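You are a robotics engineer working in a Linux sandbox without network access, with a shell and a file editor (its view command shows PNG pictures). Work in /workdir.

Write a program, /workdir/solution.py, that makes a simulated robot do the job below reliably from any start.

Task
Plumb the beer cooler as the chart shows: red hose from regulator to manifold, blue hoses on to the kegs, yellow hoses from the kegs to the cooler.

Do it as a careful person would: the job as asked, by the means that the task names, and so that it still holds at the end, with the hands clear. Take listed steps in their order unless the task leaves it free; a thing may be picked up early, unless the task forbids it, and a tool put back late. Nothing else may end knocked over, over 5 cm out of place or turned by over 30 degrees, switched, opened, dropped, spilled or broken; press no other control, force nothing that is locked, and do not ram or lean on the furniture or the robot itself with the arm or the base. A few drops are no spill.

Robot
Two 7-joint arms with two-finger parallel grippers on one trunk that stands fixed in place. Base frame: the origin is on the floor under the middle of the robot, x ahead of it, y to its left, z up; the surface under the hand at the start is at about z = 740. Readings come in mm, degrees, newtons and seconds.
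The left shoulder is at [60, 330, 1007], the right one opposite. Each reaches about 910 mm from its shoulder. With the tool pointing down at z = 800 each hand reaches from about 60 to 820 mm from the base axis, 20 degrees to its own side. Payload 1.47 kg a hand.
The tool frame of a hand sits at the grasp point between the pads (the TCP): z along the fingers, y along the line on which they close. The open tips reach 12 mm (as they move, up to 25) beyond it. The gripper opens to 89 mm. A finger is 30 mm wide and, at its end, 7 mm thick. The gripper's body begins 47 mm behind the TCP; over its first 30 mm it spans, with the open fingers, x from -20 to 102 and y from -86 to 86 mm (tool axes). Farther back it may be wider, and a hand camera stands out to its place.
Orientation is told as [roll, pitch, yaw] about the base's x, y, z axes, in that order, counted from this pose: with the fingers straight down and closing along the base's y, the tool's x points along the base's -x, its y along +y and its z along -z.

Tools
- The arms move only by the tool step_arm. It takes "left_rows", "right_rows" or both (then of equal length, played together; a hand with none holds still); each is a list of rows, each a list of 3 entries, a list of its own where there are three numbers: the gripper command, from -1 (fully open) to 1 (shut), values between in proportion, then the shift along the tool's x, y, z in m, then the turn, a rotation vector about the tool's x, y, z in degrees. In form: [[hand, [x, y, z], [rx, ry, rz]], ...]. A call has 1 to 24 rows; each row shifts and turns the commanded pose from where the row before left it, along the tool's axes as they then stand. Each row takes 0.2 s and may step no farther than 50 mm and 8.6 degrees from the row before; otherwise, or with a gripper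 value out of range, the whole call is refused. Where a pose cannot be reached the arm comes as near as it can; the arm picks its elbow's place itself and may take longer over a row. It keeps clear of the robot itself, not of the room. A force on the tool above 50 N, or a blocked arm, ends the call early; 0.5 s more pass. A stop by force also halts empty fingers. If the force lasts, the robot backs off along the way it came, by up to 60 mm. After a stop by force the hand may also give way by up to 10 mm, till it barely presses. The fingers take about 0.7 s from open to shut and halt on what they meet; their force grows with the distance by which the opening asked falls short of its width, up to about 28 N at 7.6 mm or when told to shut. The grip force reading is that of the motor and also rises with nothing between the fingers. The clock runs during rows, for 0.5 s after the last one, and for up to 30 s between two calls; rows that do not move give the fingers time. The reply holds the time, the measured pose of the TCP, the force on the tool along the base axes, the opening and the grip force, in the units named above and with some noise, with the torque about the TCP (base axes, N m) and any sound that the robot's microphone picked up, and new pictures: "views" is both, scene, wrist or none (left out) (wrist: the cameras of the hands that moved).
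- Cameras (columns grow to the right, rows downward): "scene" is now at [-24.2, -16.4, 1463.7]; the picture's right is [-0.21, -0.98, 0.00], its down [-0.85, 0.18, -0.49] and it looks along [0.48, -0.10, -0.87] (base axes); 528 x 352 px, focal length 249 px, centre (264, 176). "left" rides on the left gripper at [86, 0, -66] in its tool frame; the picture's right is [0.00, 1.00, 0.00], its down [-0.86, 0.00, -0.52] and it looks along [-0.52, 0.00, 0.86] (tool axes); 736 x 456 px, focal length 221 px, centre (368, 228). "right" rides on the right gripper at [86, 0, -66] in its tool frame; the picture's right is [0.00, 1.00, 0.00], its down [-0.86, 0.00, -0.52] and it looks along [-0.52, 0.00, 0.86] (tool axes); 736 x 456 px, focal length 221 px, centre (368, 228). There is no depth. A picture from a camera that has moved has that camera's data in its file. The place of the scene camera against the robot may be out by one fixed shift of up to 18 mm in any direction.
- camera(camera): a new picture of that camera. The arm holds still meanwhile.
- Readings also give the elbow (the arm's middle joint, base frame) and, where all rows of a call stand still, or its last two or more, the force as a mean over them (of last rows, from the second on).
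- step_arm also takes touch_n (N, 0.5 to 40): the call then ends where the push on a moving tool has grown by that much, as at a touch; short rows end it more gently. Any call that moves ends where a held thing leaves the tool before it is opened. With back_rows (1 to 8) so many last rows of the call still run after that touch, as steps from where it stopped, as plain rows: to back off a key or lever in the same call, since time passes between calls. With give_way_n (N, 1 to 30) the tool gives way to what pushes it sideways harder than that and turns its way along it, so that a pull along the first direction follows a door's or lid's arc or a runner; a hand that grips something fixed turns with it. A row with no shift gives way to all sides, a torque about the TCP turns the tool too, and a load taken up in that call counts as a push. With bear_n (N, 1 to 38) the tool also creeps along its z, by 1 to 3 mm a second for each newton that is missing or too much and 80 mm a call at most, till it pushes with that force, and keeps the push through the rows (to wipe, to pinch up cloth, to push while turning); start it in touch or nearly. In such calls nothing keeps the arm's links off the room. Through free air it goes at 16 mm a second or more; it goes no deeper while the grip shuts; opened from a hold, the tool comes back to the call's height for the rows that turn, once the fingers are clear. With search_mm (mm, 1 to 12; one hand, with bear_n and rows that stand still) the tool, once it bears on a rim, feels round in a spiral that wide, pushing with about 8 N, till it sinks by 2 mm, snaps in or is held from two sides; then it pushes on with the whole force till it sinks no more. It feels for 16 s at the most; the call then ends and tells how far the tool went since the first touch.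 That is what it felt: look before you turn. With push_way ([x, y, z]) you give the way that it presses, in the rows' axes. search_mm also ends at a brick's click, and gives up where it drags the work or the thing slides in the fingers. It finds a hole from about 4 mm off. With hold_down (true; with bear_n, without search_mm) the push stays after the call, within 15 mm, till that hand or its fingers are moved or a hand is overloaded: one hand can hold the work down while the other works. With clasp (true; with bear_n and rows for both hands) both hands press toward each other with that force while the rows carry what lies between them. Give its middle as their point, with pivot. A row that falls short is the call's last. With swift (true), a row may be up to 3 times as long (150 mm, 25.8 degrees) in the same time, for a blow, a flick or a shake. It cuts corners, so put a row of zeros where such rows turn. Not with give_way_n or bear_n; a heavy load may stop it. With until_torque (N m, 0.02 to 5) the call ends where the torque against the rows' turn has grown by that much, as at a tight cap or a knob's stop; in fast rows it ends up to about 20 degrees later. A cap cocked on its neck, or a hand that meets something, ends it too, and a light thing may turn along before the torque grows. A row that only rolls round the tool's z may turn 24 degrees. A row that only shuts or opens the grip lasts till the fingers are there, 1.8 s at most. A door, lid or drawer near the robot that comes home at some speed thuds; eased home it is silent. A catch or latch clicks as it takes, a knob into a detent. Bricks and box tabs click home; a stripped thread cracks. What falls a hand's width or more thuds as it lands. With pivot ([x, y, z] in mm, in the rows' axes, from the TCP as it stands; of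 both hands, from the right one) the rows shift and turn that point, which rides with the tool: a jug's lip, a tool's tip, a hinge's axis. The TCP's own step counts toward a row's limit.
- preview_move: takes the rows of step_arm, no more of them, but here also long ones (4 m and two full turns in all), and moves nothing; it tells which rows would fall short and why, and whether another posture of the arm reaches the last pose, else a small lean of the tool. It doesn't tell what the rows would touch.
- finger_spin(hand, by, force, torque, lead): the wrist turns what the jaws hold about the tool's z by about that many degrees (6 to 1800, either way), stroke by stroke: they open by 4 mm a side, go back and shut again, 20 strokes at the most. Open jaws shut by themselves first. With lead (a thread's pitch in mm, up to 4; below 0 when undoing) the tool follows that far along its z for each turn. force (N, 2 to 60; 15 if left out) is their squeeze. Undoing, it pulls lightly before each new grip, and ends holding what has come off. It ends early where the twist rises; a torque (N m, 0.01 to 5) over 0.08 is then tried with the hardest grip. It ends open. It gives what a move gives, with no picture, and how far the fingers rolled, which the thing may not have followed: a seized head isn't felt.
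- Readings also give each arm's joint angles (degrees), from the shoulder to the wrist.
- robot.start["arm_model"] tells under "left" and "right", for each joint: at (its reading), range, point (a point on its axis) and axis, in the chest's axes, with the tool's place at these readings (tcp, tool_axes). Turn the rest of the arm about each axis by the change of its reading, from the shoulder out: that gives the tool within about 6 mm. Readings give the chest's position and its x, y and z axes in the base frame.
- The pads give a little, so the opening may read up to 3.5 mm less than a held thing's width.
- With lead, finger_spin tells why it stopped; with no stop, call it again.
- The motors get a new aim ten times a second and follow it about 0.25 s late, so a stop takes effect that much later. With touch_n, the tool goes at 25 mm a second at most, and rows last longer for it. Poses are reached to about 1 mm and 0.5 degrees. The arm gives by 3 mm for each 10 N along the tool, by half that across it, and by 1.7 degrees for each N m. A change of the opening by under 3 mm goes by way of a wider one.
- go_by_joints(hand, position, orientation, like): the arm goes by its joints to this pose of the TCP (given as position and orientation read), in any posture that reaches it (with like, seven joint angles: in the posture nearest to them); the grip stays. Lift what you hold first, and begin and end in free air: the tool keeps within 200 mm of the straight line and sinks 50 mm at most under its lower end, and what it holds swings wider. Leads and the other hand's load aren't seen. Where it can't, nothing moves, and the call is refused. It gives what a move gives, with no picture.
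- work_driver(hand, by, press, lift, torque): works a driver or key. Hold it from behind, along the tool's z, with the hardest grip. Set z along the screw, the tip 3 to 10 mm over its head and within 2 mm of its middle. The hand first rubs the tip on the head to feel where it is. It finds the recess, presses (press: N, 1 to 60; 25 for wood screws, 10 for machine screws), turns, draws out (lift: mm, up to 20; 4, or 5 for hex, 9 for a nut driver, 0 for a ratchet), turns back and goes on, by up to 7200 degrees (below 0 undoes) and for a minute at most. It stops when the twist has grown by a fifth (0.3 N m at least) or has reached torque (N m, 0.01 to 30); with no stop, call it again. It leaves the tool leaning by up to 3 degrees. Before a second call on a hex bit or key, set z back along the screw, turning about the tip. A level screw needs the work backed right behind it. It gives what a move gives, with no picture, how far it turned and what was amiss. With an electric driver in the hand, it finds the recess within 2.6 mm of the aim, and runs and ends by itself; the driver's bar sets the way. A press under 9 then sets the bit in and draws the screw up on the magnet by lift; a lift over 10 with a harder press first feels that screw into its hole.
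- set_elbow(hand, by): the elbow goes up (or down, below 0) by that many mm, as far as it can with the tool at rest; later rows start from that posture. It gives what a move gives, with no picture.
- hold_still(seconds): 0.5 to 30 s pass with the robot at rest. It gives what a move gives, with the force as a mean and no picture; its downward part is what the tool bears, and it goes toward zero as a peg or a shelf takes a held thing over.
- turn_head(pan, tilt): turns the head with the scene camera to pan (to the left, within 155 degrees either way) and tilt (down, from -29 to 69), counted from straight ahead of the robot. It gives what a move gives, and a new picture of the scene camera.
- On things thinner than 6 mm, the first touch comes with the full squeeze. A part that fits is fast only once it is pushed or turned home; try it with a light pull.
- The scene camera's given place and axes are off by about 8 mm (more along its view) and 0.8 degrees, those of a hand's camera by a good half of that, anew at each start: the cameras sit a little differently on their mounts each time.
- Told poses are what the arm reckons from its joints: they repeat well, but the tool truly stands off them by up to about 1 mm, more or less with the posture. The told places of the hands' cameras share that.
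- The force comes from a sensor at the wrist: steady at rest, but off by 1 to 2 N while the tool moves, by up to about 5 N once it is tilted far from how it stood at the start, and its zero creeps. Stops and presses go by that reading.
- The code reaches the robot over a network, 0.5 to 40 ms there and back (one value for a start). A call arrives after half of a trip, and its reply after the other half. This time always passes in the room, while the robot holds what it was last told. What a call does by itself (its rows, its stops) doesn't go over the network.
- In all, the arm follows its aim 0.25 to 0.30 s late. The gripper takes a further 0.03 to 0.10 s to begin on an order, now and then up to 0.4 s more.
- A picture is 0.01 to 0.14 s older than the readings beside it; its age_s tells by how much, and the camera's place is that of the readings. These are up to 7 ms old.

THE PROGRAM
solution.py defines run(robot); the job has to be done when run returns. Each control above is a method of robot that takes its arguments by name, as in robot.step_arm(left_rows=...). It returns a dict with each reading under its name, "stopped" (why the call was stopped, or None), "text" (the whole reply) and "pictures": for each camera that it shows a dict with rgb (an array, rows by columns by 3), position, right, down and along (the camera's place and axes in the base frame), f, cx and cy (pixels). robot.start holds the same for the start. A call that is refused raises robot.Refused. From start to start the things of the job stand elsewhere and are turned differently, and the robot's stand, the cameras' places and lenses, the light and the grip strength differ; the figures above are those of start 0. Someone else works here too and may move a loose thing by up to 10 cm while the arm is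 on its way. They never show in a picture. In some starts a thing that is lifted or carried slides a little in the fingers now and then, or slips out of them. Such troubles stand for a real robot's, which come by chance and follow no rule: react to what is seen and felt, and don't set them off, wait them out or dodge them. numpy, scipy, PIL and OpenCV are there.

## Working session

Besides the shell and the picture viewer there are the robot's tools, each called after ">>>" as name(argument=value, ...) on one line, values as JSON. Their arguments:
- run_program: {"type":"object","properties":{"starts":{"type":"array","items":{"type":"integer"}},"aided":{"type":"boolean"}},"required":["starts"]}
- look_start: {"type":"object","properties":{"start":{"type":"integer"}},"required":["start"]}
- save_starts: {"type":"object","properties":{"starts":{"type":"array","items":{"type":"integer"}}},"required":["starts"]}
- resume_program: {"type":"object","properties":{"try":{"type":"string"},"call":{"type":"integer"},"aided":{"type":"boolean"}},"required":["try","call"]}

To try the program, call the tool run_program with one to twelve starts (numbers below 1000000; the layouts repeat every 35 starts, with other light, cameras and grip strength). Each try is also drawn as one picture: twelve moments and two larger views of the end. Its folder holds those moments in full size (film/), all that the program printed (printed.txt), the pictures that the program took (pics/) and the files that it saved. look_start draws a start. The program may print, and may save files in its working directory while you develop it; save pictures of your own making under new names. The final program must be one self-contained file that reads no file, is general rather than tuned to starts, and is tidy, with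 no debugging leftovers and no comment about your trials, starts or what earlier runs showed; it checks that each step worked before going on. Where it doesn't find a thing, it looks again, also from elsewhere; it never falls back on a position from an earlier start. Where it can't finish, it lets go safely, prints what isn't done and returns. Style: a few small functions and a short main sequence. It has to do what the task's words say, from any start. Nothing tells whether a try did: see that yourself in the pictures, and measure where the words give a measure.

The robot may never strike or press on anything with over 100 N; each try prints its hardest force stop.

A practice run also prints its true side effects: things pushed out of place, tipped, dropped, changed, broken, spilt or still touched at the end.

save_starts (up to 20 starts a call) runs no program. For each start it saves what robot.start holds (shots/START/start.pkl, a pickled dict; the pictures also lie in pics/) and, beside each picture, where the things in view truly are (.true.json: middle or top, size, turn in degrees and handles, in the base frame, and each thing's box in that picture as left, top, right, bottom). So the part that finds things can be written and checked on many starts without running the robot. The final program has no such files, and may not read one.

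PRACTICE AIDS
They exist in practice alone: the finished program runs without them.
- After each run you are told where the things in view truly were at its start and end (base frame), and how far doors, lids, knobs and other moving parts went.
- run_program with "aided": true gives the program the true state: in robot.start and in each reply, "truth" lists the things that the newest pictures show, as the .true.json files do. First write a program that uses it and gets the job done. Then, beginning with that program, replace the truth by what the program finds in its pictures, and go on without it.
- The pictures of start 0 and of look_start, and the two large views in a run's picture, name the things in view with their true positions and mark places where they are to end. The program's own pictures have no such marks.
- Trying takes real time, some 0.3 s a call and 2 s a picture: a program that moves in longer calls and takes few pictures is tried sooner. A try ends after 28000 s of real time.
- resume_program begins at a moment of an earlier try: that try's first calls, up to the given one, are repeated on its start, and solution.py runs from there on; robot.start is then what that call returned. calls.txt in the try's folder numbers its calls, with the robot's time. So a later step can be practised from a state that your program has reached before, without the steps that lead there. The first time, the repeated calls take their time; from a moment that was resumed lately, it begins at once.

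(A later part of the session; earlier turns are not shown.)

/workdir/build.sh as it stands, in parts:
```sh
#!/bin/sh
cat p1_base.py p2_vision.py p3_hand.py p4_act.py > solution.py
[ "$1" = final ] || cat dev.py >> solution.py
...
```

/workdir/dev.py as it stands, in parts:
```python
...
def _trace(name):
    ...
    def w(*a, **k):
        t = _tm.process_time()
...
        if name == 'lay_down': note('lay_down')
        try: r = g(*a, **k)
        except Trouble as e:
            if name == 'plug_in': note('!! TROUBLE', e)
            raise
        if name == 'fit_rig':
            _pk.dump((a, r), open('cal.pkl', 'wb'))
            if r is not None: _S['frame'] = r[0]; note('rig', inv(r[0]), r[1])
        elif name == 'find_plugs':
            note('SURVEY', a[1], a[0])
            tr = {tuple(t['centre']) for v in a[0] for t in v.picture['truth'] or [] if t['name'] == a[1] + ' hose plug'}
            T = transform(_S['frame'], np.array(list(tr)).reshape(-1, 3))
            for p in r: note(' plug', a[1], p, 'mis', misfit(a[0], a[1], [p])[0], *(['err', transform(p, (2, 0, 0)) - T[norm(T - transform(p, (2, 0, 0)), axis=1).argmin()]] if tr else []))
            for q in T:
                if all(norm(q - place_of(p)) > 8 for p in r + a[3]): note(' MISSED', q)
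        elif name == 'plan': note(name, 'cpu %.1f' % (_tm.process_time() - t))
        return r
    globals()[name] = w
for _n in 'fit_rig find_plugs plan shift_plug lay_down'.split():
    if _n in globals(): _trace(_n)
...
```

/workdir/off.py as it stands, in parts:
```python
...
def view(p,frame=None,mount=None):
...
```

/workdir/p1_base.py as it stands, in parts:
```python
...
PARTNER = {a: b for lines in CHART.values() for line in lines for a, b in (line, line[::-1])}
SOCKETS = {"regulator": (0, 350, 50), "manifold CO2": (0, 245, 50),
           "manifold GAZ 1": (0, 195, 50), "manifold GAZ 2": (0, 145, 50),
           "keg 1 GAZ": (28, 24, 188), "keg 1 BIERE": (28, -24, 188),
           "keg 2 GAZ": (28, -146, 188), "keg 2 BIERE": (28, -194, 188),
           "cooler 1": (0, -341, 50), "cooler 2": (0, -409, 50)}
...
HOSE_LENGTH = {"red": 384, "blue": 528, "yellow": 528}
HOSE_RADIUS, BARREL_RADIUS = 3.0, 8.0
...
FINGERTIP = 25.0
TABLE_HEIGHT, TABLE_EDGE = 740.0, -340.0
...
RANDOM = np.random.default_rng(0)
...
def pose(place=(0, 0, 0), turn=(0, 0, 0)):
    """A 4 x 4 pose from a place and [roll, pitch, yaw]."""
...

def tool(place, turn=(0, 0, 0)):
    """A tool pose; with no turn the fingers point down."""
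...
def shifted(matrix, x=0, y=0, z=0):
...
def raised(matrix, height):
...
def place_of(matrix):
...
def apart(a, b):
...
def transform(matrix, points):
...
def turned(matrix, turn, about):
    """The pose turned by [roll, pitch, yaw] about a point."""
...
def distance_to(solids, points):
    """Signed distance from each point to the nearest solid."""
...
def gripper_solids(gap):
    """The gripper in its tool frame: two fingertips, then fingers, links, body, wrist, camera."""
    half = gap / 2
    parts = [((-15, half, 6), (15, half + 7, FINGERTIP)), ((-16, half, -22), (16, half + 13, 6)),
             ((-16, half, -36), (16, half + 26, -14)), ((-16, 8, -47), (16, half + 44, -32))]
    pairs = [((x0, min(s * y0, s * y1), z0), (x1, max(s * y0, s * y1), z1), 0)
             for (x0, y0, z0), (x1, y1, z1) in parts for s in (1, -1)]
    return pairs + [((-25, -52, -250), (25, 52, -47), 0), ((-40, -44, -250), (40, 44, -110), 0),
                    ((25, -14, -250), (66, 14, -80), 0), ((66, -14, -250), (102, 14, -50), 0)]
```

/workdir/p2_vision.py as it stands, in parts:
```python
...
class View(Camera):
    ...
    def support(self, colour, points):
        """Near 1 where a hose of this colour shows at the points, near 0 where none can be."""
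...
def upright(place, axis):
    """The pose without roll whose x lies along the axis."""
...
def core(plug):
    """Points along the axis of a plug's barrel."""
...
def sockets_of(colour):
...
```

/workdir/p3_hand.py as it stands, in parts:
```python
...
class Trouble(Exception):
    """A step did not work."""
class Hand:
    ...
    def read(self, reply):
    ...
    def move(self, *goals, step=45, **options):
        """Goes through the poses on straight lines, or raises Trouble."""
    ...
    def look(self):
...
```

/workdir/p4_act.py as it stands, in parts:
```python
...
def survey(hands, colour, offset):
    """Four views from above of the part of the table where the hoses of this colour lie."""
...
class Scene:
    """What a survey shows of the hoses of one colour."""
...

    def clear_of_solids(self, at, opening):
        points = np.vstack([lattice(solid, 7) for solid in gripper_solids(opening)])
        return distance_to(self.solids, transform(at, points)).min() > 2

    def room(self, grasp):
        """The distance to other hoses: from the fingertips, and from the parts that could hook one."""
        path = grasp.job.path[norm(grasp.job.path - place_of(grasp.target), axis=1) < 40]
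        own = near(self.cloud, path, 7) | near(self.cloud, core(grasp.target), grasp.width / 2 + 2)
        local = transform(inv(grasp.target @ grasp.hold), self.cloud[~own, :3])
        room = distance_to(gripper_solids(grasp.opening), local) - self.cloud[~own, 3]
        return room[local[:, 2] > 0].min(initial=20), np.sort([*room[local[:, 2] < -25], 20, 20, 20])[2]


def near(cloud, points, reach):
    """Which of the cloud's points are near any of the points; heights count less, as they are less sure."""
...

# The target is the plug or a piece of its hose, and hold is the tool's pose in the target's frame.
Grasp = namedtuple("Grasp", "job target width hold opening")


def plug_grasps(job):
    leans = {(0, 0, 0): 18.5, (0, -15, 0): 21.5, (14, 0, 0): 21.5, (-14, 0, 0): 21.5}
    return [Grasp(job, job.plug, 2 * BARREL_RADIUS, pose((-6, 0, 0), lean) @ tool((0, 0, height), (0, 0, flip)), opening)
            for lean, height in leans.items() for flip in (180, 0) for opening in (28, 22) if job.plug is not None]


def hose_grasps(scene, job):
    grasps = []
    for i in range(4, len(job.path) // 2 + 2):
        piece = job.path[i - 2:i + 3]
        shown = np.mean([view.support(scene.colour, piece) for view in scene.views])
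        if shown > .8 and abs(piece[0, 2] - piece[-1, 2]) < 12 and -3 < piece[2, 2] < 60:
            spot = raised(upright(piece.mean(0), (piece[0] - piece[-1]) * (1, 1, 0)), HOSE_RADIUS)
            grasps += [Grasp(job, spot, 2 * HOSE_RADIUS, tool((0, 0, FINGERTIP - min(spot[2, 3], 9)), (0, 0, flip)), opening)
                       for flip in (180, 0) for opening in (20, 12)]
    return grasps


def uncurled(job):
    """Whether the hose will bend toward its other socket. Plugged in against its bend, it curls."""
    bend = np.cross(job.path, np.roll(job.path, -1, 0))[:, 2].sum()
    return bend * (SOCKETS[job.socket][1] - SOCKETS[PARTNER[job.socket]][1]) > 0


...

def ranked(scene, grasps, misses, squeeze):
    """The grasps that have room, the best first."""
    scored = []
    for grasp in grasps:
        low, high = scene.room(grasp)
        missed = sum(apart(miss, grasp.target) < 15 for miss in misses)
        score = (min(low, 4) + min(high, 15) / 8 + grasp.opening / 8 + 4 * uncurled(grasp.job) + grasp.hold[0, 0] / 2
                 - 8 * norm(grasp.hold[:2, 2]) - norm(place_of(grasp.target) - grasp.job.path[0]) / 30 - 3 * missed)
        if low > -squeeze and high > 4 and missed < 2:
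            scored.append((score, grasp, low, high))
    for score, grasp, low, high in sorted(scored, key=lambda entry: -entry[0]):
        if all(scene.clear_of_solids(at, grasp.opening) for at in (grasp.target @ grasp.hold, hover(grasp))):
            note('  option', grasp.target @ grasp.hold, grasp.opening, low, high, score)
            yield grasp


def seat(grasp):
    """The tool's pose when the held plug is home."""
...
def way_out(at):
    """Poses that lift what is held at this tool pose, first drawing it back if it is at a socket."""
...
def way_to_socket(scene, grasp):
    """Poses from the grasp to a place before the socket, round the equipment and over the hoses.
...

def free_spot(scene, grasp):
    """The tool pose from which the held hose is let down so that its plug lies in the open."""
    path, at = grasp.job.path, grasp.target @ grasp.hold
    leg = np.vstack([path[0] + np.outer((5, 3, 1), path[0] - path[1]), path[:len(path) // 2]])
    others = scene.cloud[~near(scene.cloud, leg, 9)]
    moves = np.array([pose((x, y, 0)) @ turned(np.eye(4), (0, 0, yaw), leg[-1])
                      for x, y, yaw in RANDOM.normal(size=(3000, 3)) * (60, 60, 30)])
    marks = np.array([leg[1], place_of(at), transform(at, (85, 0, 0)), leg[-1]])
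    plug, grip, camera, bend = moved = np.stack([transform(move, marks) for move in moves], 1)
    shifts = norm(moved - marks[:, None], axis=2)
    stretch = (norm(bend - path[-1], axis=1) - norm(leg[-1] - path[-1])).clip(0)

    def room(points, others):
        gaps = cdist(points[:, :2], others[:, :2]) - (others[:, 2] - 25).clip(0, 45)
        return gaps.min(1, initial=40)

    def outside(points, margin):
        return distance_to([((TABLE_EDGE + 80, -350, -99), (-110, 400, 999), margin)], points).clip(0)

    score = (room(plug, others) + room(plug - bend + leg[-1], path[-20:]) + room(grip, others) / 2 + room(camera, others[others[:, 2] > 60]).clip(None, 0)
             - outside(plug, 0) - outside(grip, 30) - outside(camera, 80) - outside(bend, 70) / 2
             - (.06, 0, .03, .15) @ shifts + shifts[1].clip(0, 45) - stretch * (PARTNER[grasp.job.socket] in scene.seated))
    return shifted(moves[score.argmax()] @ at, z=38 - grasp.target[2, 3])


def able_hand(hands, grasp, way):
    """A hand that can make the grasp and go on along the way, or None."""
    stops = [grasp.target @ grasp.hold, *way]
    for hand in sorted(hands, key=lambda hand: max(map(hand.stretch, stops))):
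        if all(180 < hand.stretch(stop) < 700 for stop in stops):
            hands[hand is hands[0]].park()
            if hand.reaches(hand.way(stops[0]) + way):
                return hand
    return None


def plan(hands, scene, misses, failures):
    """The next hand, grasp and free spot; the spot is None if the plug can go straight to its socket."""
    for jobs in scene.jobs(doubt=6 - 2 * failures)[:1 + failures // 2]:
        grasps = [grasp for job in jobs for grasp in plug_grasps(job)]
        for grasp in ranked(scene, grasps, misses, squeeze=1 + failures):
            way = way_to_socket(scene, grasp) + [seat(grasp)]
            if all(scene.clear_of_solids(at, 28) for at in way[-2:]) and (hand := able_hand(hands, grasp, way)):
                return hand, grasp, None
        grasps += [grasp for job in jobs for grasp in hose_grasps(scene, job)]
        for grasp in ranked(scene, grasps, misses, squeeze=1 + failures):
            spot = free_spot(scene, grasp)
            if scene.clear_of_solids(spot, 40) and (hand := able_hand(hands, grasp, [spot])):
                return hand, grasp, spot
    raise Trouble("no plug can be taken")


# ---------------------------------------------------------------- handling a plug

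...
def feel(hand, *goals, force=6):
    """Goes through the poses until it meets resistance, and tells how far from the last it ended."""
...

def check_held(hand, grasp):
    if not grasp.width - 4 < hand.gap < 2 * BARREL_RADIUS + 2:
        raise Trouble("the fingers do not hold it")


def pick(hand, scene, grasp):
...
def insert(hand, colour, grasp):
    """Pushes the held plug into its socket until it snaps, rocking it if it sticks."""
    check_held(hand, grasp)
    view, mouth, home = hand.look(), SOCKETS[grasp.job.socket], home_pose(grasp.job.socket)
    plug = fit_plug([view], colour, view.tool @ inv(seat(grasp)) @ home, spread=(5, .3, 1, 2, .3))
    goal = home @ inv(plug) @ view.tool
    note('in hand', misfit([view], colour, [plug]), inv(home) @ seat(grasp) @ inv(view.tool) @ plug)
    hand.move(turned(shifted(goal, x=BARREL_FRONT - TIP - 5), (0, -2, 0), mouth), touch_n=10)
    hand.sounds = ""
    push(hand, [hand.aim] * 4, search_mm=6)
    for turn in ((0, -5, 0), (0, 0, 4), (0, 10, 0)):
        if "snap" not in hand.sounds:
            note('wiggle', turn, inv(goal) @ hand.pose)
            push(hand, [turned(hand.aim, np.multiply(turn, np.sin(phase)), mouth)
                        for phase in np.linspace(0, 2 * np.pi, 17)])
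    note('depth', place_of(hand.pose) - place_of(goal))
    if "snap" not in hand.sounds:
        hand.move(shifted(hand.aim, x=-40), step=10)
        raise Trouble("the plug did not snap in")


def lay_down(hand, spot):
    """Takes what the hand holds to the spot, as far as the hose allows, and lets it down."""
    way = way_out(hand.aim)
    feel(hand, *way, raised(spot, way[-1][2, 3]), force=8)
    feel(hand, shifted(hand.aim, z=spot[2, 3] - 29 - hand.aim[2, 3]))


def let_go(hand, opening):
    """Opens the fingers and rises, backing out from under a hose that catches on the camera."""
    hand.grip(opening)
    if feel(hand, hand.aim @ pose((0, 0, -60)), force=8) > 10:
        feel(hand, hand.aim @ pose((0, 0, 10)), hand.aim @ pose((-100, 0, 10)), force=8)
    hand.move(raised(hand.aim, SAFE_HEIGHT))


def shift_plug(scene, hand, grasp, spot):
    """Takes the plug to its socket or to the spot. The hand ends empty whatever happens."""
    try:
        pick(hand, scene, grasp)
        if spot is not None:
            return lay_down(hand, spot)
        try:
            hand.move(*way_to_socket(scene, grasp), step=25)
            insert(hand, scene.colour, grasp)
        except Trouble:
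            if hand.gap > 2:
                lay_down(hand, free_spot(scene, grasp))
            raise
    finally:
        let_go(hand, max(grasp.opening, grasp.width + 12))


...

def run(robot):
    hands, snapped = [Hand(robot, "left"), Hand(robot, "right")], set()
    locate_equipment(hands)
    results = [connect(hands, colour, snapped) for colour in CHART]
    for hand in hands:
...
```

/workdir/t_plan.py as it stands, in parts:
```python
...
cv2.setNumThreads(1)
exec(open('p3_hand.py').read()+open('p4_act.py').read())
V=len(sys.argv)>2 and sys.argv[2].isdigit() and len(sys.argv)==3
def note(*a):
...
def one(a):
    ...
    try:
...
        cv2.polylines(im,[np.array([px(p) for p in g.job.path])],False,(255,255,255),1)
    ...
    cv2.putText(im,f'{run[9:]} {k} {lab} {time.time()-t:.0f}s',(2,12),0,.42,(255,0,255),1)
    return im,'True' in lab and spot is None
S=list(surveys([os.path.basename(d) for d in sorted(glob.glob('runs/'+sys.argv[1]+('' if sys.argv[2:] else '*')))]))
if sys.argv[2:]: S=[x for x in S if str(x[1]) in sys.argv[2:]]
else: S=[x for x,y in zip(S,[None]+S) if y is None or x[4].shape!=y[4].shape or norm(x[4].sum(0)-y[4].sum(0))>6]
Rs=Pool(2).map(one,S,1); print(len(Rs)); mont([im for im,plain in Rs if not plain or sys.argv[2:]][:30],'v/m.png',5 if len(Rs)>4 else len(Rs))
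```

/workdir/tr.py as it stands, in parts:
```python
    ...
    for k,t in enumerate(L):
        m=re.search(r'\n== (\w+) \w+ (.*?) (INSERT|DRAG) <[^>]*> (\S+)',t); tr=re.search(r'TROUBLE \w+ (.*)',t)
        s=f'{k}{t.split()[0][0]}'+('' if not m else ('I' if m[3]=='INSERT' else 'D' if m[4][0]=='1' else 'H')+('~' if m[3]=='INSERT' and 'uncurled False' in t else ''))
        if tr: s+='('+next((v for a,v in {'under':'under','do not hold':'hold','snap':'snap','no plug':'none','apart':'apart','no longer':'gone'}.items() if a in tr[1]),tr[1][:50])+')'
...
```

View /workdir/v/m.png

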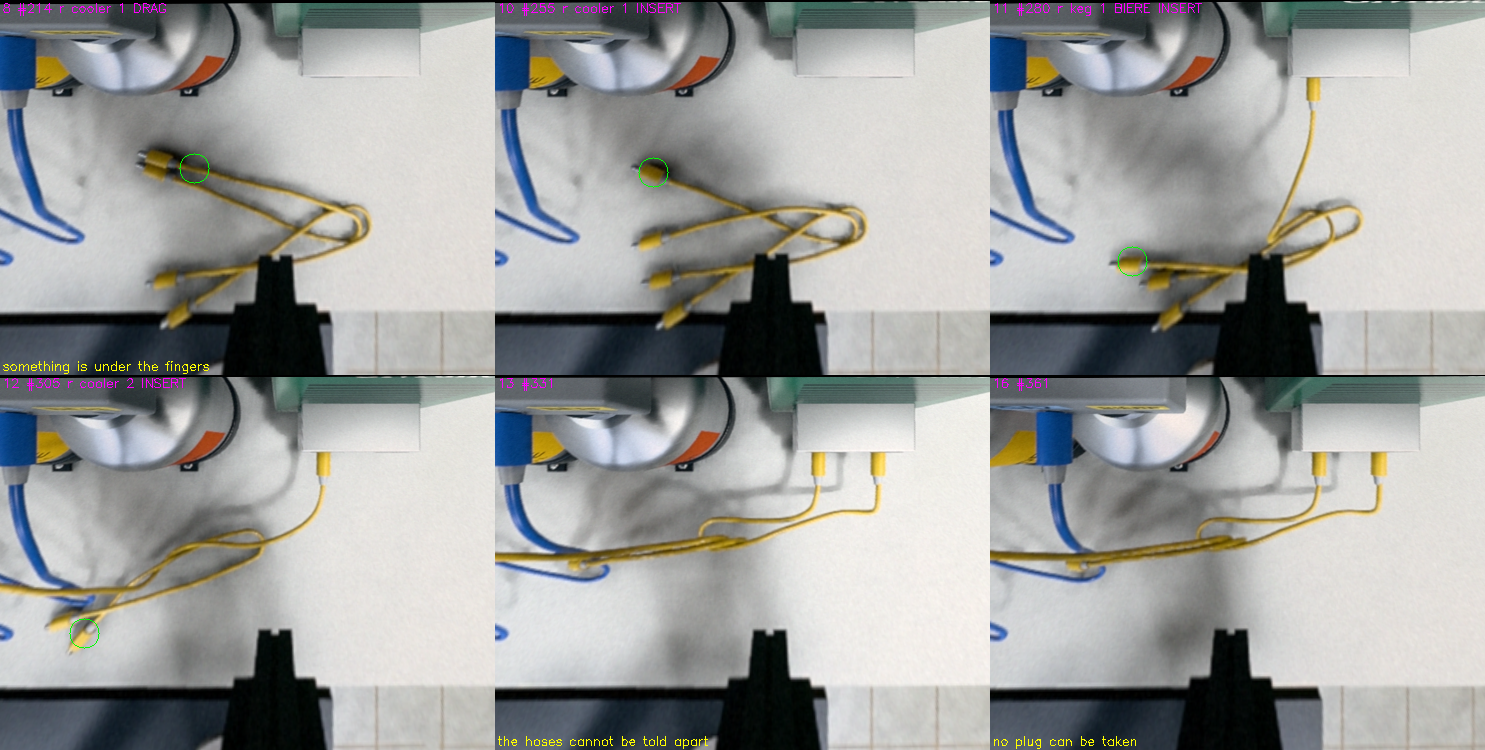

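```bash
cd /workdir
python3 - <<'E'
s=open('p1_base.py').read()
s=s.replace("(16, half + 44, -32)","(16, half + 49, -32)").replace("((-25, -52, -250), (25, 52, -47), 0)","((-25, -54, -250), (25, 54, -47), 0)")
open('p1_base.py','w').write(s)
s=open('p4_act.py').read()
s=s.replace('''        path = grasp.job.path[norm(grasp.job.path - place_of(grasp.target), axis=1) < 40]
        own = near(self.cloud, path, 7) | near(self.cloud, core(grasp.target), grasp.width / 2 + 2)
''','''        own = (near(self.cloud, grasp.job.path[max(0, grasp.index - 6):grasp.index + 7], 7)
               | near(self.cloud, core(grasp.target), grasp.width / 2 + 2))
''')
s=s.replace('''    def clear_of_solids(self''','''    def other_than(self, path):
        """The cloud without this stretch of hose and the plugs at its ends."""
        ends = [path[end] + np.outer(range(8), path[end] - path[before]) for end, before in ((0, 1), (-1, -2))]
        return self.cloud[~near(self.cloud, np.vstack([path, *ends]), 9)]

    def tangled(self, job):
        """Whether a hose with both ends loose touches another, with which it may be woven."""
        return PARTNER[job.socket] in self.empty and near(self.other_than(job.path), job.path, 13).sum() > 8

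    def clear_of_solids(self''')
s=s.replace('''# The target is the plug or a piece of its hose, and hold is the tool's pose in the target's frame.
Grasp = namedtuple("Grasp", "job target width hold opening")''','''# The target is the plug (index 0) or a piece of its path; hold is the tool's pose in the target's frame.
Grasp = namedtuple("Grasp", "job target width hold opening index")''')
i=s.index('def plug_grasps'); j=s.index('def uncurled')
s=s[:i]+'''def plug_grasps(job):
    holds = [pose((x, 0, 0), (roll, pitch, 0)) @ tool((0, 0, height), (0, 0, flip)) for flip in (180, 0)
             for x, roll, pitch, height in ((-7, 0, 0, 18.5), (-8, 0, -15, 21.5), (-7, 14, 0, 21.5), (-7, -14, 0, 21.5))]
    return [Grasp(job, job.plug, 2 * BARREL_RADIUS, hold, opening, 0)
            for hold in holds for opening in (28, 22) if job.plug is not None]


def hose_grasps(scene, job):
    grasps = []
    for i in range(4, len(job.path) // 2 + 1):
        piece, rest = job.path[i - 2:i + 3], np.delete(job.path, np.s_[max(0, i - 6):i + 7], axis=0)
        shown = np.mean([view.support(scene.colour, piece) for view in scene.views])
        level = abs(piece[0, 2] - piece[-1, 2]) < 12 and -3 < piece[2, 2] < 60
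        if shown > .8 and level and cdist(piece[:, :2], rest[:, :2]).min() > 11:
            spot = raised(upright(piece.mean(0), (piece[0] - piece[-1]) * (1, 1, 0)), HOSE_RADIUS)
            holds = [tool((0, 0, FINGERTIP - min(spot[2, 3], 9)), (0, 0, flip)) for flip in (180, 0)]
            grasps += [Grasp(job, spot, 2 * HOSE_RADIUS, hold, opening, i) for hold in holds for opening in (20, 12)]
    return grasps


'''+s[j:]
s=s.replace("def ranked(scene, grasps, misses, squeeze):\n    \"\"\"The grasps that have room, the best first.\"\"\"","def ranked(scene, grasps, misses, squeeze, index=0):\n    \"\"\"The grasps that have room, the best first, favouring those near the index.\"\"\"")
s=s.replace("norm(place_of(grasp.target) - grasp.job.path[0]) / 30","abs(grasp.index - index) / 4").replace("+ 4 * uncurled(grasp.job)","+ 4 * (uncurled(grasp.job) and not grasp.index)")
i=s.index('def free_spot'); j=s.index('def able_hand')
s=s[:i]+'''def elbow_room(points, cloud, enough=40):
    """How far the points are from the cloud on the table's plane; a raised hose needs a wider berth."""
    gaps = cdist(points.reshape(-1, 3)[:, :2], cloud[:, :2]) - (cloud[:, 2] - 25).clip(0, 45)
    return gaps.min(1, initial=enough).reshape(points.shape[:-1])


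def outside(points, margin=0):
    """How far the points are outside the open middle of the table."""
    return distance_to([((TABLE_EDGE + 80, -350, -999), (-110, 400, 999), margin)], points).clip(0)


def way_aside(scene, grasp):
    """Poses that swing the held leg of a hose so that its plug comes to lie in the open."""
    path, at = grasp.job.path, grasp.target @ grasp.hold
    leg = path[:len(path) // 2]
    others = scene.other_than(leg)
    moves = [pose((x, y, 0)) @ turned(np.eye(4), (0, 0, yaw), leg[-1])
             for x, y, yaw in RANDOM.normal(size=(3000, 3)) * (60, 60, 30)]
    marks = np.array([4 * leg[0] - 3 * leg[1], place_of(at), transform(at, (85, 0, 0)), leg[-1]])
    plug, grip, camera, bend = moved = np.stack([transform(move, marks) for move in moves], 1)
    shifts = norm(moved - marks[:, None], axis=2)
    stretch = (norm(bend - path[-1], axis=1) - norm(leg[-1] - path[-1])).clip(0)
    score = (elbow_room(plug, others) + elbow_room(plug - bend + leg[-1], path[-20:]) + elbow_room(grip, others) / 2
             + elbow_room(camera, others[others[:, 2] > 60], 0)
             - outside(plug) - outside(grip, 30) - outside(camera, 80) - outside(bend, 70) / 2
             + shifts[1].clip(0, 45) - (.06, 0, .03, .15) @ shifts - stretch * (PARTNER[grasp.job.socket] in scene.seated))
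    return [raised(moves[score.argmax()] @ at, at[2, 3] + 30)]


def way_clear(scene, grasp):
    """Poses that lift a hose by its bend until it hangs free, and lay it out clear of the others."""
    path, at, reach = grasp.job.path, grasp.target @ grasp.hold, HOSE_LENGTH[scene.colour] / 2 + 30
    middle, side = len(path) // 2, SOCKETS[grasp.job.socket][1]
    lying = upright(path[middle] * (1, 1, 0), (path[middle - 12] + path[middle + 12] - 2 * path[middle]) * (1, 1, 0))
    draws = RANDOM.uniform((TABLE_EDGE, -250, -40), (-80, 250, 40), (1500, 3))
    spots = [pose((x, side + y, 0), (0, 0, yaw - 90 * np.sign(side))) for x, y, yaw in draws]
    spines = np.array([transform(spot, np.linspace(0, (reach, 0, 0), 9)) for spot in spots])
    room = elbow_room(spines, scene.other_than(path)[::3], 60)
    score = (room.min(1) + room.mean(1) + room[:, -1] - outside(spines[:, -1], 20) * 3 - outside(spines[:, 0], 40) * 3
             - abs(draws) @ (0, .03, .1))
    spot = spots[score.argmax()]
    goal, height = spot @ inv(lying) @ at, reach + 40 + 6 * (middle - grasp.index)
    arc = [shifted(goal, *spot[:2, 0] * .8 * reach * (1 - np.sin(angle)), height * np.cos(angle))
           for angle in np.radians([0, 25, 45, 65, 85])]
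    return [shifted(at, x=min(0, -130 - at[0, 3]), z=z) for z in (60, height)] + arc


'''+s[j:]
i=s.index('def plan('); j=s.index('# ---------------------------------------------------------------- handling')
s=s[:i]+'''def choices(scene, misses, failures, untangle):
    """Yields (action, grasp, way) for what could be done next, the most useful first."""
    hoses = scene.jobs(doubt=6 - 2 * failures)
    middle = HOSE_LENGTH[scene.colour] // 12

    def best(grasps, index=0):
        return ranked(scene, grasps, misses, 1 + failures, index)

    if untangle and hoses and scene.tangled(hoses[0][0]):
        grasps = [grasp for jobs in hoses for job in jobs if scene.tangled(job) for grasp in hose_grasps(scene, job)]
        for grasp in best([grasp for grasp in grasps if grasp.index > middle / 3], middle):
            yield draw_out, grasp, way_clear(scene, grasp)
    for jobs in hoses[:1 + failures // 2]:
        grasps = [grasp for job in jobs for grasp in plug_grasps(job)]
        for grasp in best(grasps):
            yield plug_in, grasp, way_to_socket(scene, grasp) + [seat(grasp)]
        for grasp in best(grasps + [grasp for job in jobs for grasp in hose_grasps(scene, job)]):
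            yield lay_aside, grasp, way_aside(scene, grasp)


def plan(hands, scene, options):
    """The first of the options that is clear of the equipment and that a hand can do, with that hand."""
    for action, grasp, way in itertools.islice(options, 60):
        if all(scene.clear_of_solids(at, 28) for at in way) and (hand := able_hand(hands, grasp, way)):
            return hand, action, grasp, way
    raise Trouble("no plug can be taken")


'''+s[j:]
s=s.replace('''    hand.move(turned(shifted(goal, x=BARREL''','''    if apart(goal, seat(grasp)) > 6:
        raise Trouble("the plug sits badly in the fingers")
    hand.move(turned(shifted(goal, x=BARREL''').replace('''            note('wiggle', turn''','''            check_held(hand, grasp)
            note('wiggle', turn''')
i=s.index('def lay_down'); j=s.index('def let_go')
s=s[:i]+'''def set_down(hand):
    feel(hand, shifted(hand.aim, z=FINGERTIP + 3 - hand.aim[2, 3]))


def lay_aside(hand, scene, grasp, way):
    """Swings what the hand holds aside, as far as the hose allows."""
    lift = way_out(hand.aim)
    feel(hand, *lift, raised(way[-1], lift[-1][2, 3]), force=8)
    set_down(hand)


def draw_out(hand, scene, grasp, way):
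    """Draws the held hose out from among the others, unless it is caught, and lays it down."""
    if feel(hand, *way[:2], force=8) < 10:
        hand.move(*way[2:], step=15)
    set_down(hand)


def plug_in(hand, scene, grasp, way):
    """Takes the held plug to its socket and pushes it home, or else puts it back on the table."""
    try:
        hand.move(*way[:-1], step=25)
        insert(hand, scene.colour, grasp)
    except Trouble:
        if hand.gap > 2:
            lay_aside(hand, scene, grasp, way_aside(scene, grasp))
        raise


'''+s[j:]
i=s.index('def shift_plug'); j=s.index('def run(')
s=s[:i]+'''def carry_out(scene, hand, action, grasp, way):
    """Makes the grasp and does the action. The hand ends empty whatever happens."""
    try:
        pick(hand, scene, grasp)
        action(hand, scene, grasp, way)
    finally:
        let_go(hand, max(grasp.opening, grasp.width + 12))


def connect(hands, colour, snapped):
    """Plugs in what is missing of one colour, keeping the set of filled sockets up to date.

    Returns whether all was right at the first look.
    """
    misses, failures, drawn = [], 0, 0
    for attempt in itertools.count():
        try:
            scene = Scene(survey(hands, colour, RANDOM.uniform(-70, 70) * (failures > 0)), colour, snapped)
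            if not scene.empty or attempt >= 6 + 4 * len(sockets_of(colour)) or failures > 6:
                return attempt, scene.empty
            hand, action, grasp, way = plan(hands, scene, choices(scene, misses, failures, drawn < 3))
            #EXP
            misses.append(grasp.target)
            carry_out(scene, hand, action, grasp, way)
            drawn += action is draw_out
            if action is plug_in:
                snapped.add(grasp.job.socket)
                misses, failures, drawn = [], 0, 0
        except Trouble as trouble:
            note("!! TROUBLE", colour, trouble)
            failures += 1


'''+s[j:]
s=s.replace('''        return PARTNER[job.socket] in self.empty and near(''','''        note(' tangle', near(self.other_than(job.path), job.path, 13).sum())
        return PARTNER[job.socket] in self.empty and near(''')
open('p4_act.py','w').write(s)
s=open('dev.py').read()
s=s.replace("if name == 'shift_plug': note('==', a[1], a[0].colour, a[2].job.socket, 'INSERT' if a[3] is None else 'DRAG', *a[2][1:], 'uncurled', uncurled(a[2].job), a[3])","if name == 'carry_out': note('==', a[1], a[0].colour, a[3].job.socket, {plug_in: 'INSERT', lay_aside: 'DRAG', draw_out: 'LIFT'}[a[2]], *a[3][1:], 'uncurled', uncurled(a[3].job), a[4][-1])").replace("plan shift_plug lay_down","plan carry_out")
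open('dev.py','w').write(s)
for f in ('story.py','tr.py'):
    s=open(f).read().replace("(INSERT|DRAG)","(INSERT|DRAG|LIFT)").replace("else 'D' if","else 'L' if m[3]=='LIFT' else 'D' if"); open(f,'w').write(s)
s=open('t_plan.py').read()
s=s.replace("h,g,spot=plan(hands,sc,[],0); lab=f'{h.side[0]} {g.job.socket} {g.opening} {uncurled(g.job)}'","h,act,g,way=plan(hands,sc,choices(sc,[],0,True)); spot=None if act is plug_in else way[-1]; lab=f'{h.side[0]} {act.__name__} {g.opening} {[int(near(sc.other_than(j[0].path),j[0].path,13).sum()) for j in sc.jobs(0) if len(j)>1]}'")
s=s.replace("return im,'True' in lab and spot is None","print(run[9:],k,lab,end=' | ',flush=True)\n    return im,'draw_out' not in lab")
s=s.replace("if y is None or x[4].shape!=y[4].shape or norm(x[4].sum(0)-y[4].sum(0))>6]","if (y is None or x[4].shape!=y[4].shape or norm(x[4].sum(0)-y[4].sum(0))>6) and (x[4][:,2]<40).sum() in (2,4)]")
open('t_plan.py','w').write(s)
E
./build.sh; OMP_NUM_THREADS=1 python3 t_plan.py 011 2>&1 | tail -5
```

```text
0 0 l draw_out 20 [38] | 0 1 l draw_out 20 [33] | 0 5 l draw_out 20 [37] | 0 6 r draw_out 12 [42] | 0 10 l draw_out 20 [8, 0] | 0 11 l plug_in 28 [0, 0] | 0 14 l plug_in 22 [9] | 0 20 r plug_in 28 [0, 0] | 0 27 r lay_aside 20 [0] | 0 28 r plug_in 28 [0] | 12 0 no plug can be taken | 12 2 l draw_out 12 [76] | 12 5 l plug_in 28 [0, 0] | 12 7 l plug_in 22 [0] | 12 10 r lay_aside 20 [0, 0] | 12 11 r lay_aside 20 [0, 0] | 12 12 r plug_in 22 [0, 0] | 12 14 l lay_aside 12 [0] | 12 15 r plug_in 28 [10] | 19 0 l draw_out 20 [23] | 19 3 r draw_out 20 [15, 4] | 19 5 l plug_in 28 [4] | 19 8 r draw_out 20 [10, 15] | 19 10 r draw_out 20 [24, 34] | 19 12 no plug can be taken | 24 0 l draw_out 20 [26] | 24 4 l draw_out 20 [50, 37] | 24 6 l lay_aside 20 [7] | 24 7 l lay_aside 20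 [8] | 24 10 r draw_out 20 [7] | 24 13 l draw_out 20 [11] | 24 14 r lay_aside 20 [5] | 24 15 l plug_in 28 [0] | 24 16 l plug_in 28 [2] | 24 19 l plug_in 28 [5] | 24 20 l plug_in 28 [6] | 24 21 r draw_out 12 [42, 33] | 24 22 r draw_out 20 [47, 36] | 24 24 r draw_out 20 [28, 34] | 24 23 r draw_out 20 [41, 29] | 24 27 no plug can be taken | 24 25 r draw_out 20 [17, 0] | 4 0 l plug_in 28 [0] | 4 18 l plug_in 28 [0] | 4 11 l lay_aside 20 [5, 2] | 4 21 r draw_out 20 [10] | 4 23 no plug can be taken | 4 24 r draw_out 20 [19] | 4 29 r plug_in 22 [0] | 4 28 r lay_aside 20 [2] | 9 0 l plug_in 28 [0] | 9 5 l plug_in 28 [0] | 9 3 r draw_out 20 [28, 7] | 9 8 r plug_in 28 [0, 0] | 9 10 r plug_in 28 [0] | 55
```

```bash
cd /workdir && ls && cat build.sh && cat p1_base.py && cat p3_hand.py
```

```text
__pycache__
build.sh
cal0.py
cal004.pkl
cal1.py
dev.py
dv.py
exp.py
kin.py
lay.py
lib0.py
lib1.py
mont.py
off.py
p1_base.py
p2_vision.py
p3_hand.py
p4_act.py
pics
runs
seg.py
shots
solution.py
start0
story.py
t_cal.py
t_cloud.py
t_det.py
t_fit.py
t_pair.py
t_plan.py
t_tint.py
t_vis.py
tr.py
und.py
v
wire.py
#!/bin/sh
cat p1_base.py p2_vision.py p3_hand.py p4_act.py > solution.py
[ "$1" = final ] || cat dev.py >> solution.py
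python3 -m py_compile solution.py
"""Plumbs the beer cooler: finds each hose with the hand cameras and pushes its plugs home.

Lengths are in mm and angles in degrees. Once the equipment has been found, all poses are in
its frame: the origin is on the table before keg 1, x points into the sockets and z up.
"""
import itertools
from collections import defaultdict, namedtuple
from contextlib import suppress

import cv2
import numpy as np
from numpy.linalg import inv, norm
from scipy.optimize import least_squares
from scipy.spatial import cKDTree
from scipy.spatial.distance import cdist
from scipy.spatial.transform import Rotation

# The lines of the chart, in the order in which they and their ends are plugged.
CHART = {"red": [("regulator", "manifold CO2")],
         "blue": [("manifold GAZ 2", "keg 2 GAZ"), ("manifold GAZ 1", "keg 1 GAZ")],
         "yellow": [("cooler 1", "keg 1 BIERE"), ("cooler 2", "keg 2 BIERE")]}
PARTNER = {a: b for lines in CHART.values() for line in lines for a, b in (line, line[::-1])}
SOCKETS = {"regulator": (0, 350, 50), "manifold CO2": (0, 245, 50),
           "manifold GAZ 1": (0, 195, 50), "manifold GAZ 2": (0, 145, 50),
           "keg 1 GAZ": (28, 24, 188), "keg 1 BIERE": (28, -24, 188),
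           "keg 2 GAZ": (28, -146, 188), "keg 2 BIERE": (28, -194, 188),
           "cooler 1": (0, -341, 50), "cooler 2": (0, -409, 50)}
# Solids are boxes with rounded edges: low corner, high corner, radius added all round.
FIXTURES = {"regulator": ((0, 330, 30), (40, 370, 76), 0),
            "gauge": ((20, 330, 76), (36, 370, 120), 0),
            "bottle": ((70, 350, 50), (260, 350, 50), 32),
            "manifold": ((0, 122, 30), (30, 268, 76), 0),
            "manifold foot": ((4, 122, 0), (55, 268, 30), 0),
            "keg 1": ((54, 0, 0), (54, 0, 115), 64),
            "keg 2": ((54, -170, 0), (54, -170, 115), 64),
            "lug 1": ((-27, -10, 0), (-10, 10, 6), 0),
            "lug 2": ((-27, -180, 0), (-10, -160, 6), 0),
            "coupler 1": ((28, -46, 172), (72, 46, 214), 0),
            "coupler 2": ((28, -216, 172), (72, -124, 214), 0),
            "cooler block": ((0, -435, 30), (50, -315, 76), 0),
            "cooler": ((45, -465, 0), (230, -285, 225), 0),
            "chart": ((235, -240, 195), (260, 130, 480), 0)}
HOSE_LENGTH = {"red": 384, "blue": 528, "yellow": 528}
HOSE_RADIUS, BARREL_RADIUS = 3.0, 8.0
# Places along a plug's axis, counted from the middle of its coloured barrel.
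TAIL, BARREL_BACK, BARREL_FRONT, TIP = -24.5, -14.0, 14.0, 28.5
FINGERTIP = 25.0
TABLE_HEIGHT, TABLE_EDGE = 740.0, -340.0
SAFE_HEIGHT = 255.0
RANDOM = np.random.default_rng(0)


# ---------------------------------------------------------------- geometry

def pose(place=(0, 0, 0), turn=(0, 0, 0)):
    """A 4 x 4 pose from a place and [roll, pitch, yaw]."""
    matrix = np.eye(4)
    matrix[:3, :3] = Rotation.from_euler("xyz", turn, degrees=True).as_matrix()
    matrix[:3, 3] = place
    return matrix


def tool(place, turn=(0, 0, 0)):
    """A tool pose; with no turn the fingers point down."""
    return pose(place, turn) @ np.diag([-1, 1, -1, 1])


def shifted(matrix, x=0, y=0, z=0):
    return pose((x, y, z)) @ matrix


def raised(matrix, height):
    return shifted(matrix, z=max(0, height - matrix[2, 3]))


def place_of(matrix):
    return matrix[:3, 3]


def apart(a, b):
    return norm(place_of(a) - place_of(b))


def transform(matrix, points):
    return np.asarray(points) @ matrix[:3, :3].T + place_of(matrix)


def unit(vectors):
    return vectors / (norm(vectors, axis=-1, keepdims=True) + 1e-9)


def bearing(vector):
    return np.degrees(np.arctan2(vector[1], vector[0]))


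def wrap(angle, middle=0):
    return (angle - middle + 180) % 360 - 180 + middle


def turn_between(a, b):
    """The rotation vector, in the axes of a, that turns a into b."""
    return Rotation.from_matrix(a[:3, :3].T @ b[:3, :3]).as_rotvec(degrees=True)


def blend(a, b, share):
    matrix = pose(place_of(a) + share * (place_of(b) - place_of(a)))
    turn = Rotation.from_rotvec(share * turn_between(a, b), degrees=True)
    matrix[:3, :3] = a[:3, :3] @ turn.as_matrix()
    return matrix


def turned(matrix, turn, about):
    """The pose turned by [roll, pitch, yaw] about a point."""
    return pose(about, turn) @ pose(-np.asarray(about)) @ matrix


def spun(matrix, yaw):
    return turned(matrix, (0, 0, yaw), place_of(matrix))


def distance_to(solids, points):
    """Signed distance from each point to the nearest solid."""
    nearest = np.full(np.shape(points)[:-1], np.inf)
    for low, high, radius in solids:
        out = np.maximum(np.subtract(low, points), np.subtract(points, high))
        nearest = np.minimum(nearest, norm(out.clip(0), axis=-1) + out.max(-1).clip(None, 0) - radius)
    return nearest


def lattice(solid, count=2):
    """Points spread through a solid's box."""
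    low, high, radius = solid
    spans = np.linspace(np.subtract(low, radius), np.add(high, radius), count).T
    return np.array(list(itertools.product(*spans)))


def gripper_solids(gap):
    """The gripper in its tool frame: two fingertips, then fingers, links, body, wrist, camera."""
    half = gap / 2
    parts = [((-15, half, 6), (15, half + 7, FINGERTIP)), ((-16, half, -22), (16, half + 13, 6)),
             ((-16, half, -36), (16, half + 26, -14)), ((-16, 8, -47), (16, half + 49, -32))]
    pairs = [((x0, min(s * y0, s * y1), z0), (x1, max(s * y0, s * y1), z1), 0)
             for (x0, y0, z0), (x1, y1, z1) in parts for s in (1, -1)]
    return pairs + [((-25, -54, -250), (25, 54, -47), 0), ((-40, -44, -250), (40, 44, -110), 0),
                    ((25, -14, -250), (66, 14, -80), 0), ((66, -14, -250), (102, 14, -50), 0)]


# ---------------------------------------------------------------- the arms

class Trouble(Exception):
    """A step did not work."""


class Hand:
    """One arm with its gripper and its camera."""

    def __init__(self, robot, side):
        self.robot, self.side, self.sign = robot, side, 1 if side == "left" else -1
        self.frame = self.mount = self.aim = np.eye(4)
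        self.opening, self.sounds = 0, ""
        self.read(robot.start)

    def read(self, reply):
        self.pose = self.frame @ tool(reply[self.side + "_position"], reply[self.side + "_orientation"])
        self.gap, self.force = reply[self.side + "_finger_gap"], np.array(reply[self.side + "_wrist_force"])
        self.last_joint, self.stopped = reply[self.side + "_joint angles"][6], reply.get("stopped")
        self.pictures = reply.get("pictures")
        self.sounds += reply.get("heard") or ""
        astray = apart(self.aim, self.pose) > 2 or norm(turn_between(self.aim, self.pose)) > 1
        self.aim = blend(self.aim, self.pose, 1 if self.stopped or astray else .3)

    def reframe(self, frame, mount):
        self.aim, self.pose = (frame @ inv(self.frame) @ old for old in (self.aim, self.pose))
        self.frame, self.mount = frame, mount

    def rows(self, poses):
        return [[1 - self.opening / 44.5, (place_of(inv(a) @ b) / 1000).tolist(), turn_between(a, b).tolist()]
                for a, b in itertools.pairwise(poses)]

    def play(self, poses, **options):
        rows, self.aim = self.rows([self.aim] + poses), poses[-1]
        self.read(self.robot.step_arm(**{self.side + "_rows": rows}, **options))

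    def move(self, *goals, step=45, **options):
        """Goes through the poses on straight lines, or raises Trouble."""
        poses = []
        for a, b in itertools.pairwise((self.aim,) + goals):
            count = int(max(apart(a, b) / step, norm(turn_between(a, b)) / 8)) + 1
            poses += [blend(a, b, (i + 1) / count) for i in range(count)]
        for first in range(0, len(poses), 24):
            self.play(poses[first:first + 24], **options)
            if self.stopped:
                raise Trouble(self.stopped)

    def grip(self, opening):
        self.opening = opening
        self.play([self.aim])

    def from_shoulder(self, at):
        return (place_of(at) - transform(self.frame, (60, 330 * self.sign, 0)))[:2]

    def azimuth(self, at):
        return bearing(self.from_shoulder(at))

    def stretch(self, at):
        return norm(self.from_shoulder(at))

    def wrist(self, at, near):
        """About what the arm's last joint reads at a tool pose."""
        return wrap(self.sign * (bearing(at[:3, 0]) - self.azimuth(at)), near)

    def way(self, goal):
        """Poses that lead up, across and down to the goal, turning within the wrist's range."""
        up, over = raised(self.aim, SAFE_HEIGHT), raised(goal, SAFE_HEIGHT)
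        wrist = self.wrist(up, self.last_joint)
        spin = (self.sign * (self.wrist(over, np.clip(wrist / 4, -15, 15)) - wrist)
                + self.azimuth(over) - self.azimuth(up))
        unspun, shares = spun(over, -spin), np.linspace(0, 1, int(abs(spin) / 120) + 2)
        return [spun(blend(up, unspun, share), share * spin) for share in shares] + [goal]

    def travel(self, goal):
        self.move(*self.way(goal))

    def reaches(self, poses):
        """Whether the arm can go through the poses without twisting itself up."""
        wrist = self.last_joint
        for passed in poses:
            wrist = self.wrist(passed, wrist)
            if abs(wrist) > 212:
                return False
        rows = self.rows([self.aim] + poses)
        return "fall short" not in self.robot.preview_move(**{self.side + "_rows": rows})["text"]

    def picture(self):
        self.play([self.aim], views="wrist")
        return self.pictures[self.side]

    def look(self):
        return View(self.picture(), self.frame, self.mount, self.gap)

    def park(self):
        """Goes out of the other arm's way, with the elbow outward."""
        place, turn = [290, 480 * self.sign, 1030], [0, 0, 180]
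        if apart(self.pose, self.frame @ tool(place)) > 10:
            self.opening = 0
            self.travel(self.frame @ tool(place, turn))
            with suppress(self.robot.Refused):
                self.read(self.robot.go_by_joints(hand=self.side, position=place, orientation=turn,
                                                  like=[54, -79, -43, 136, -46, 112, 24]))
```

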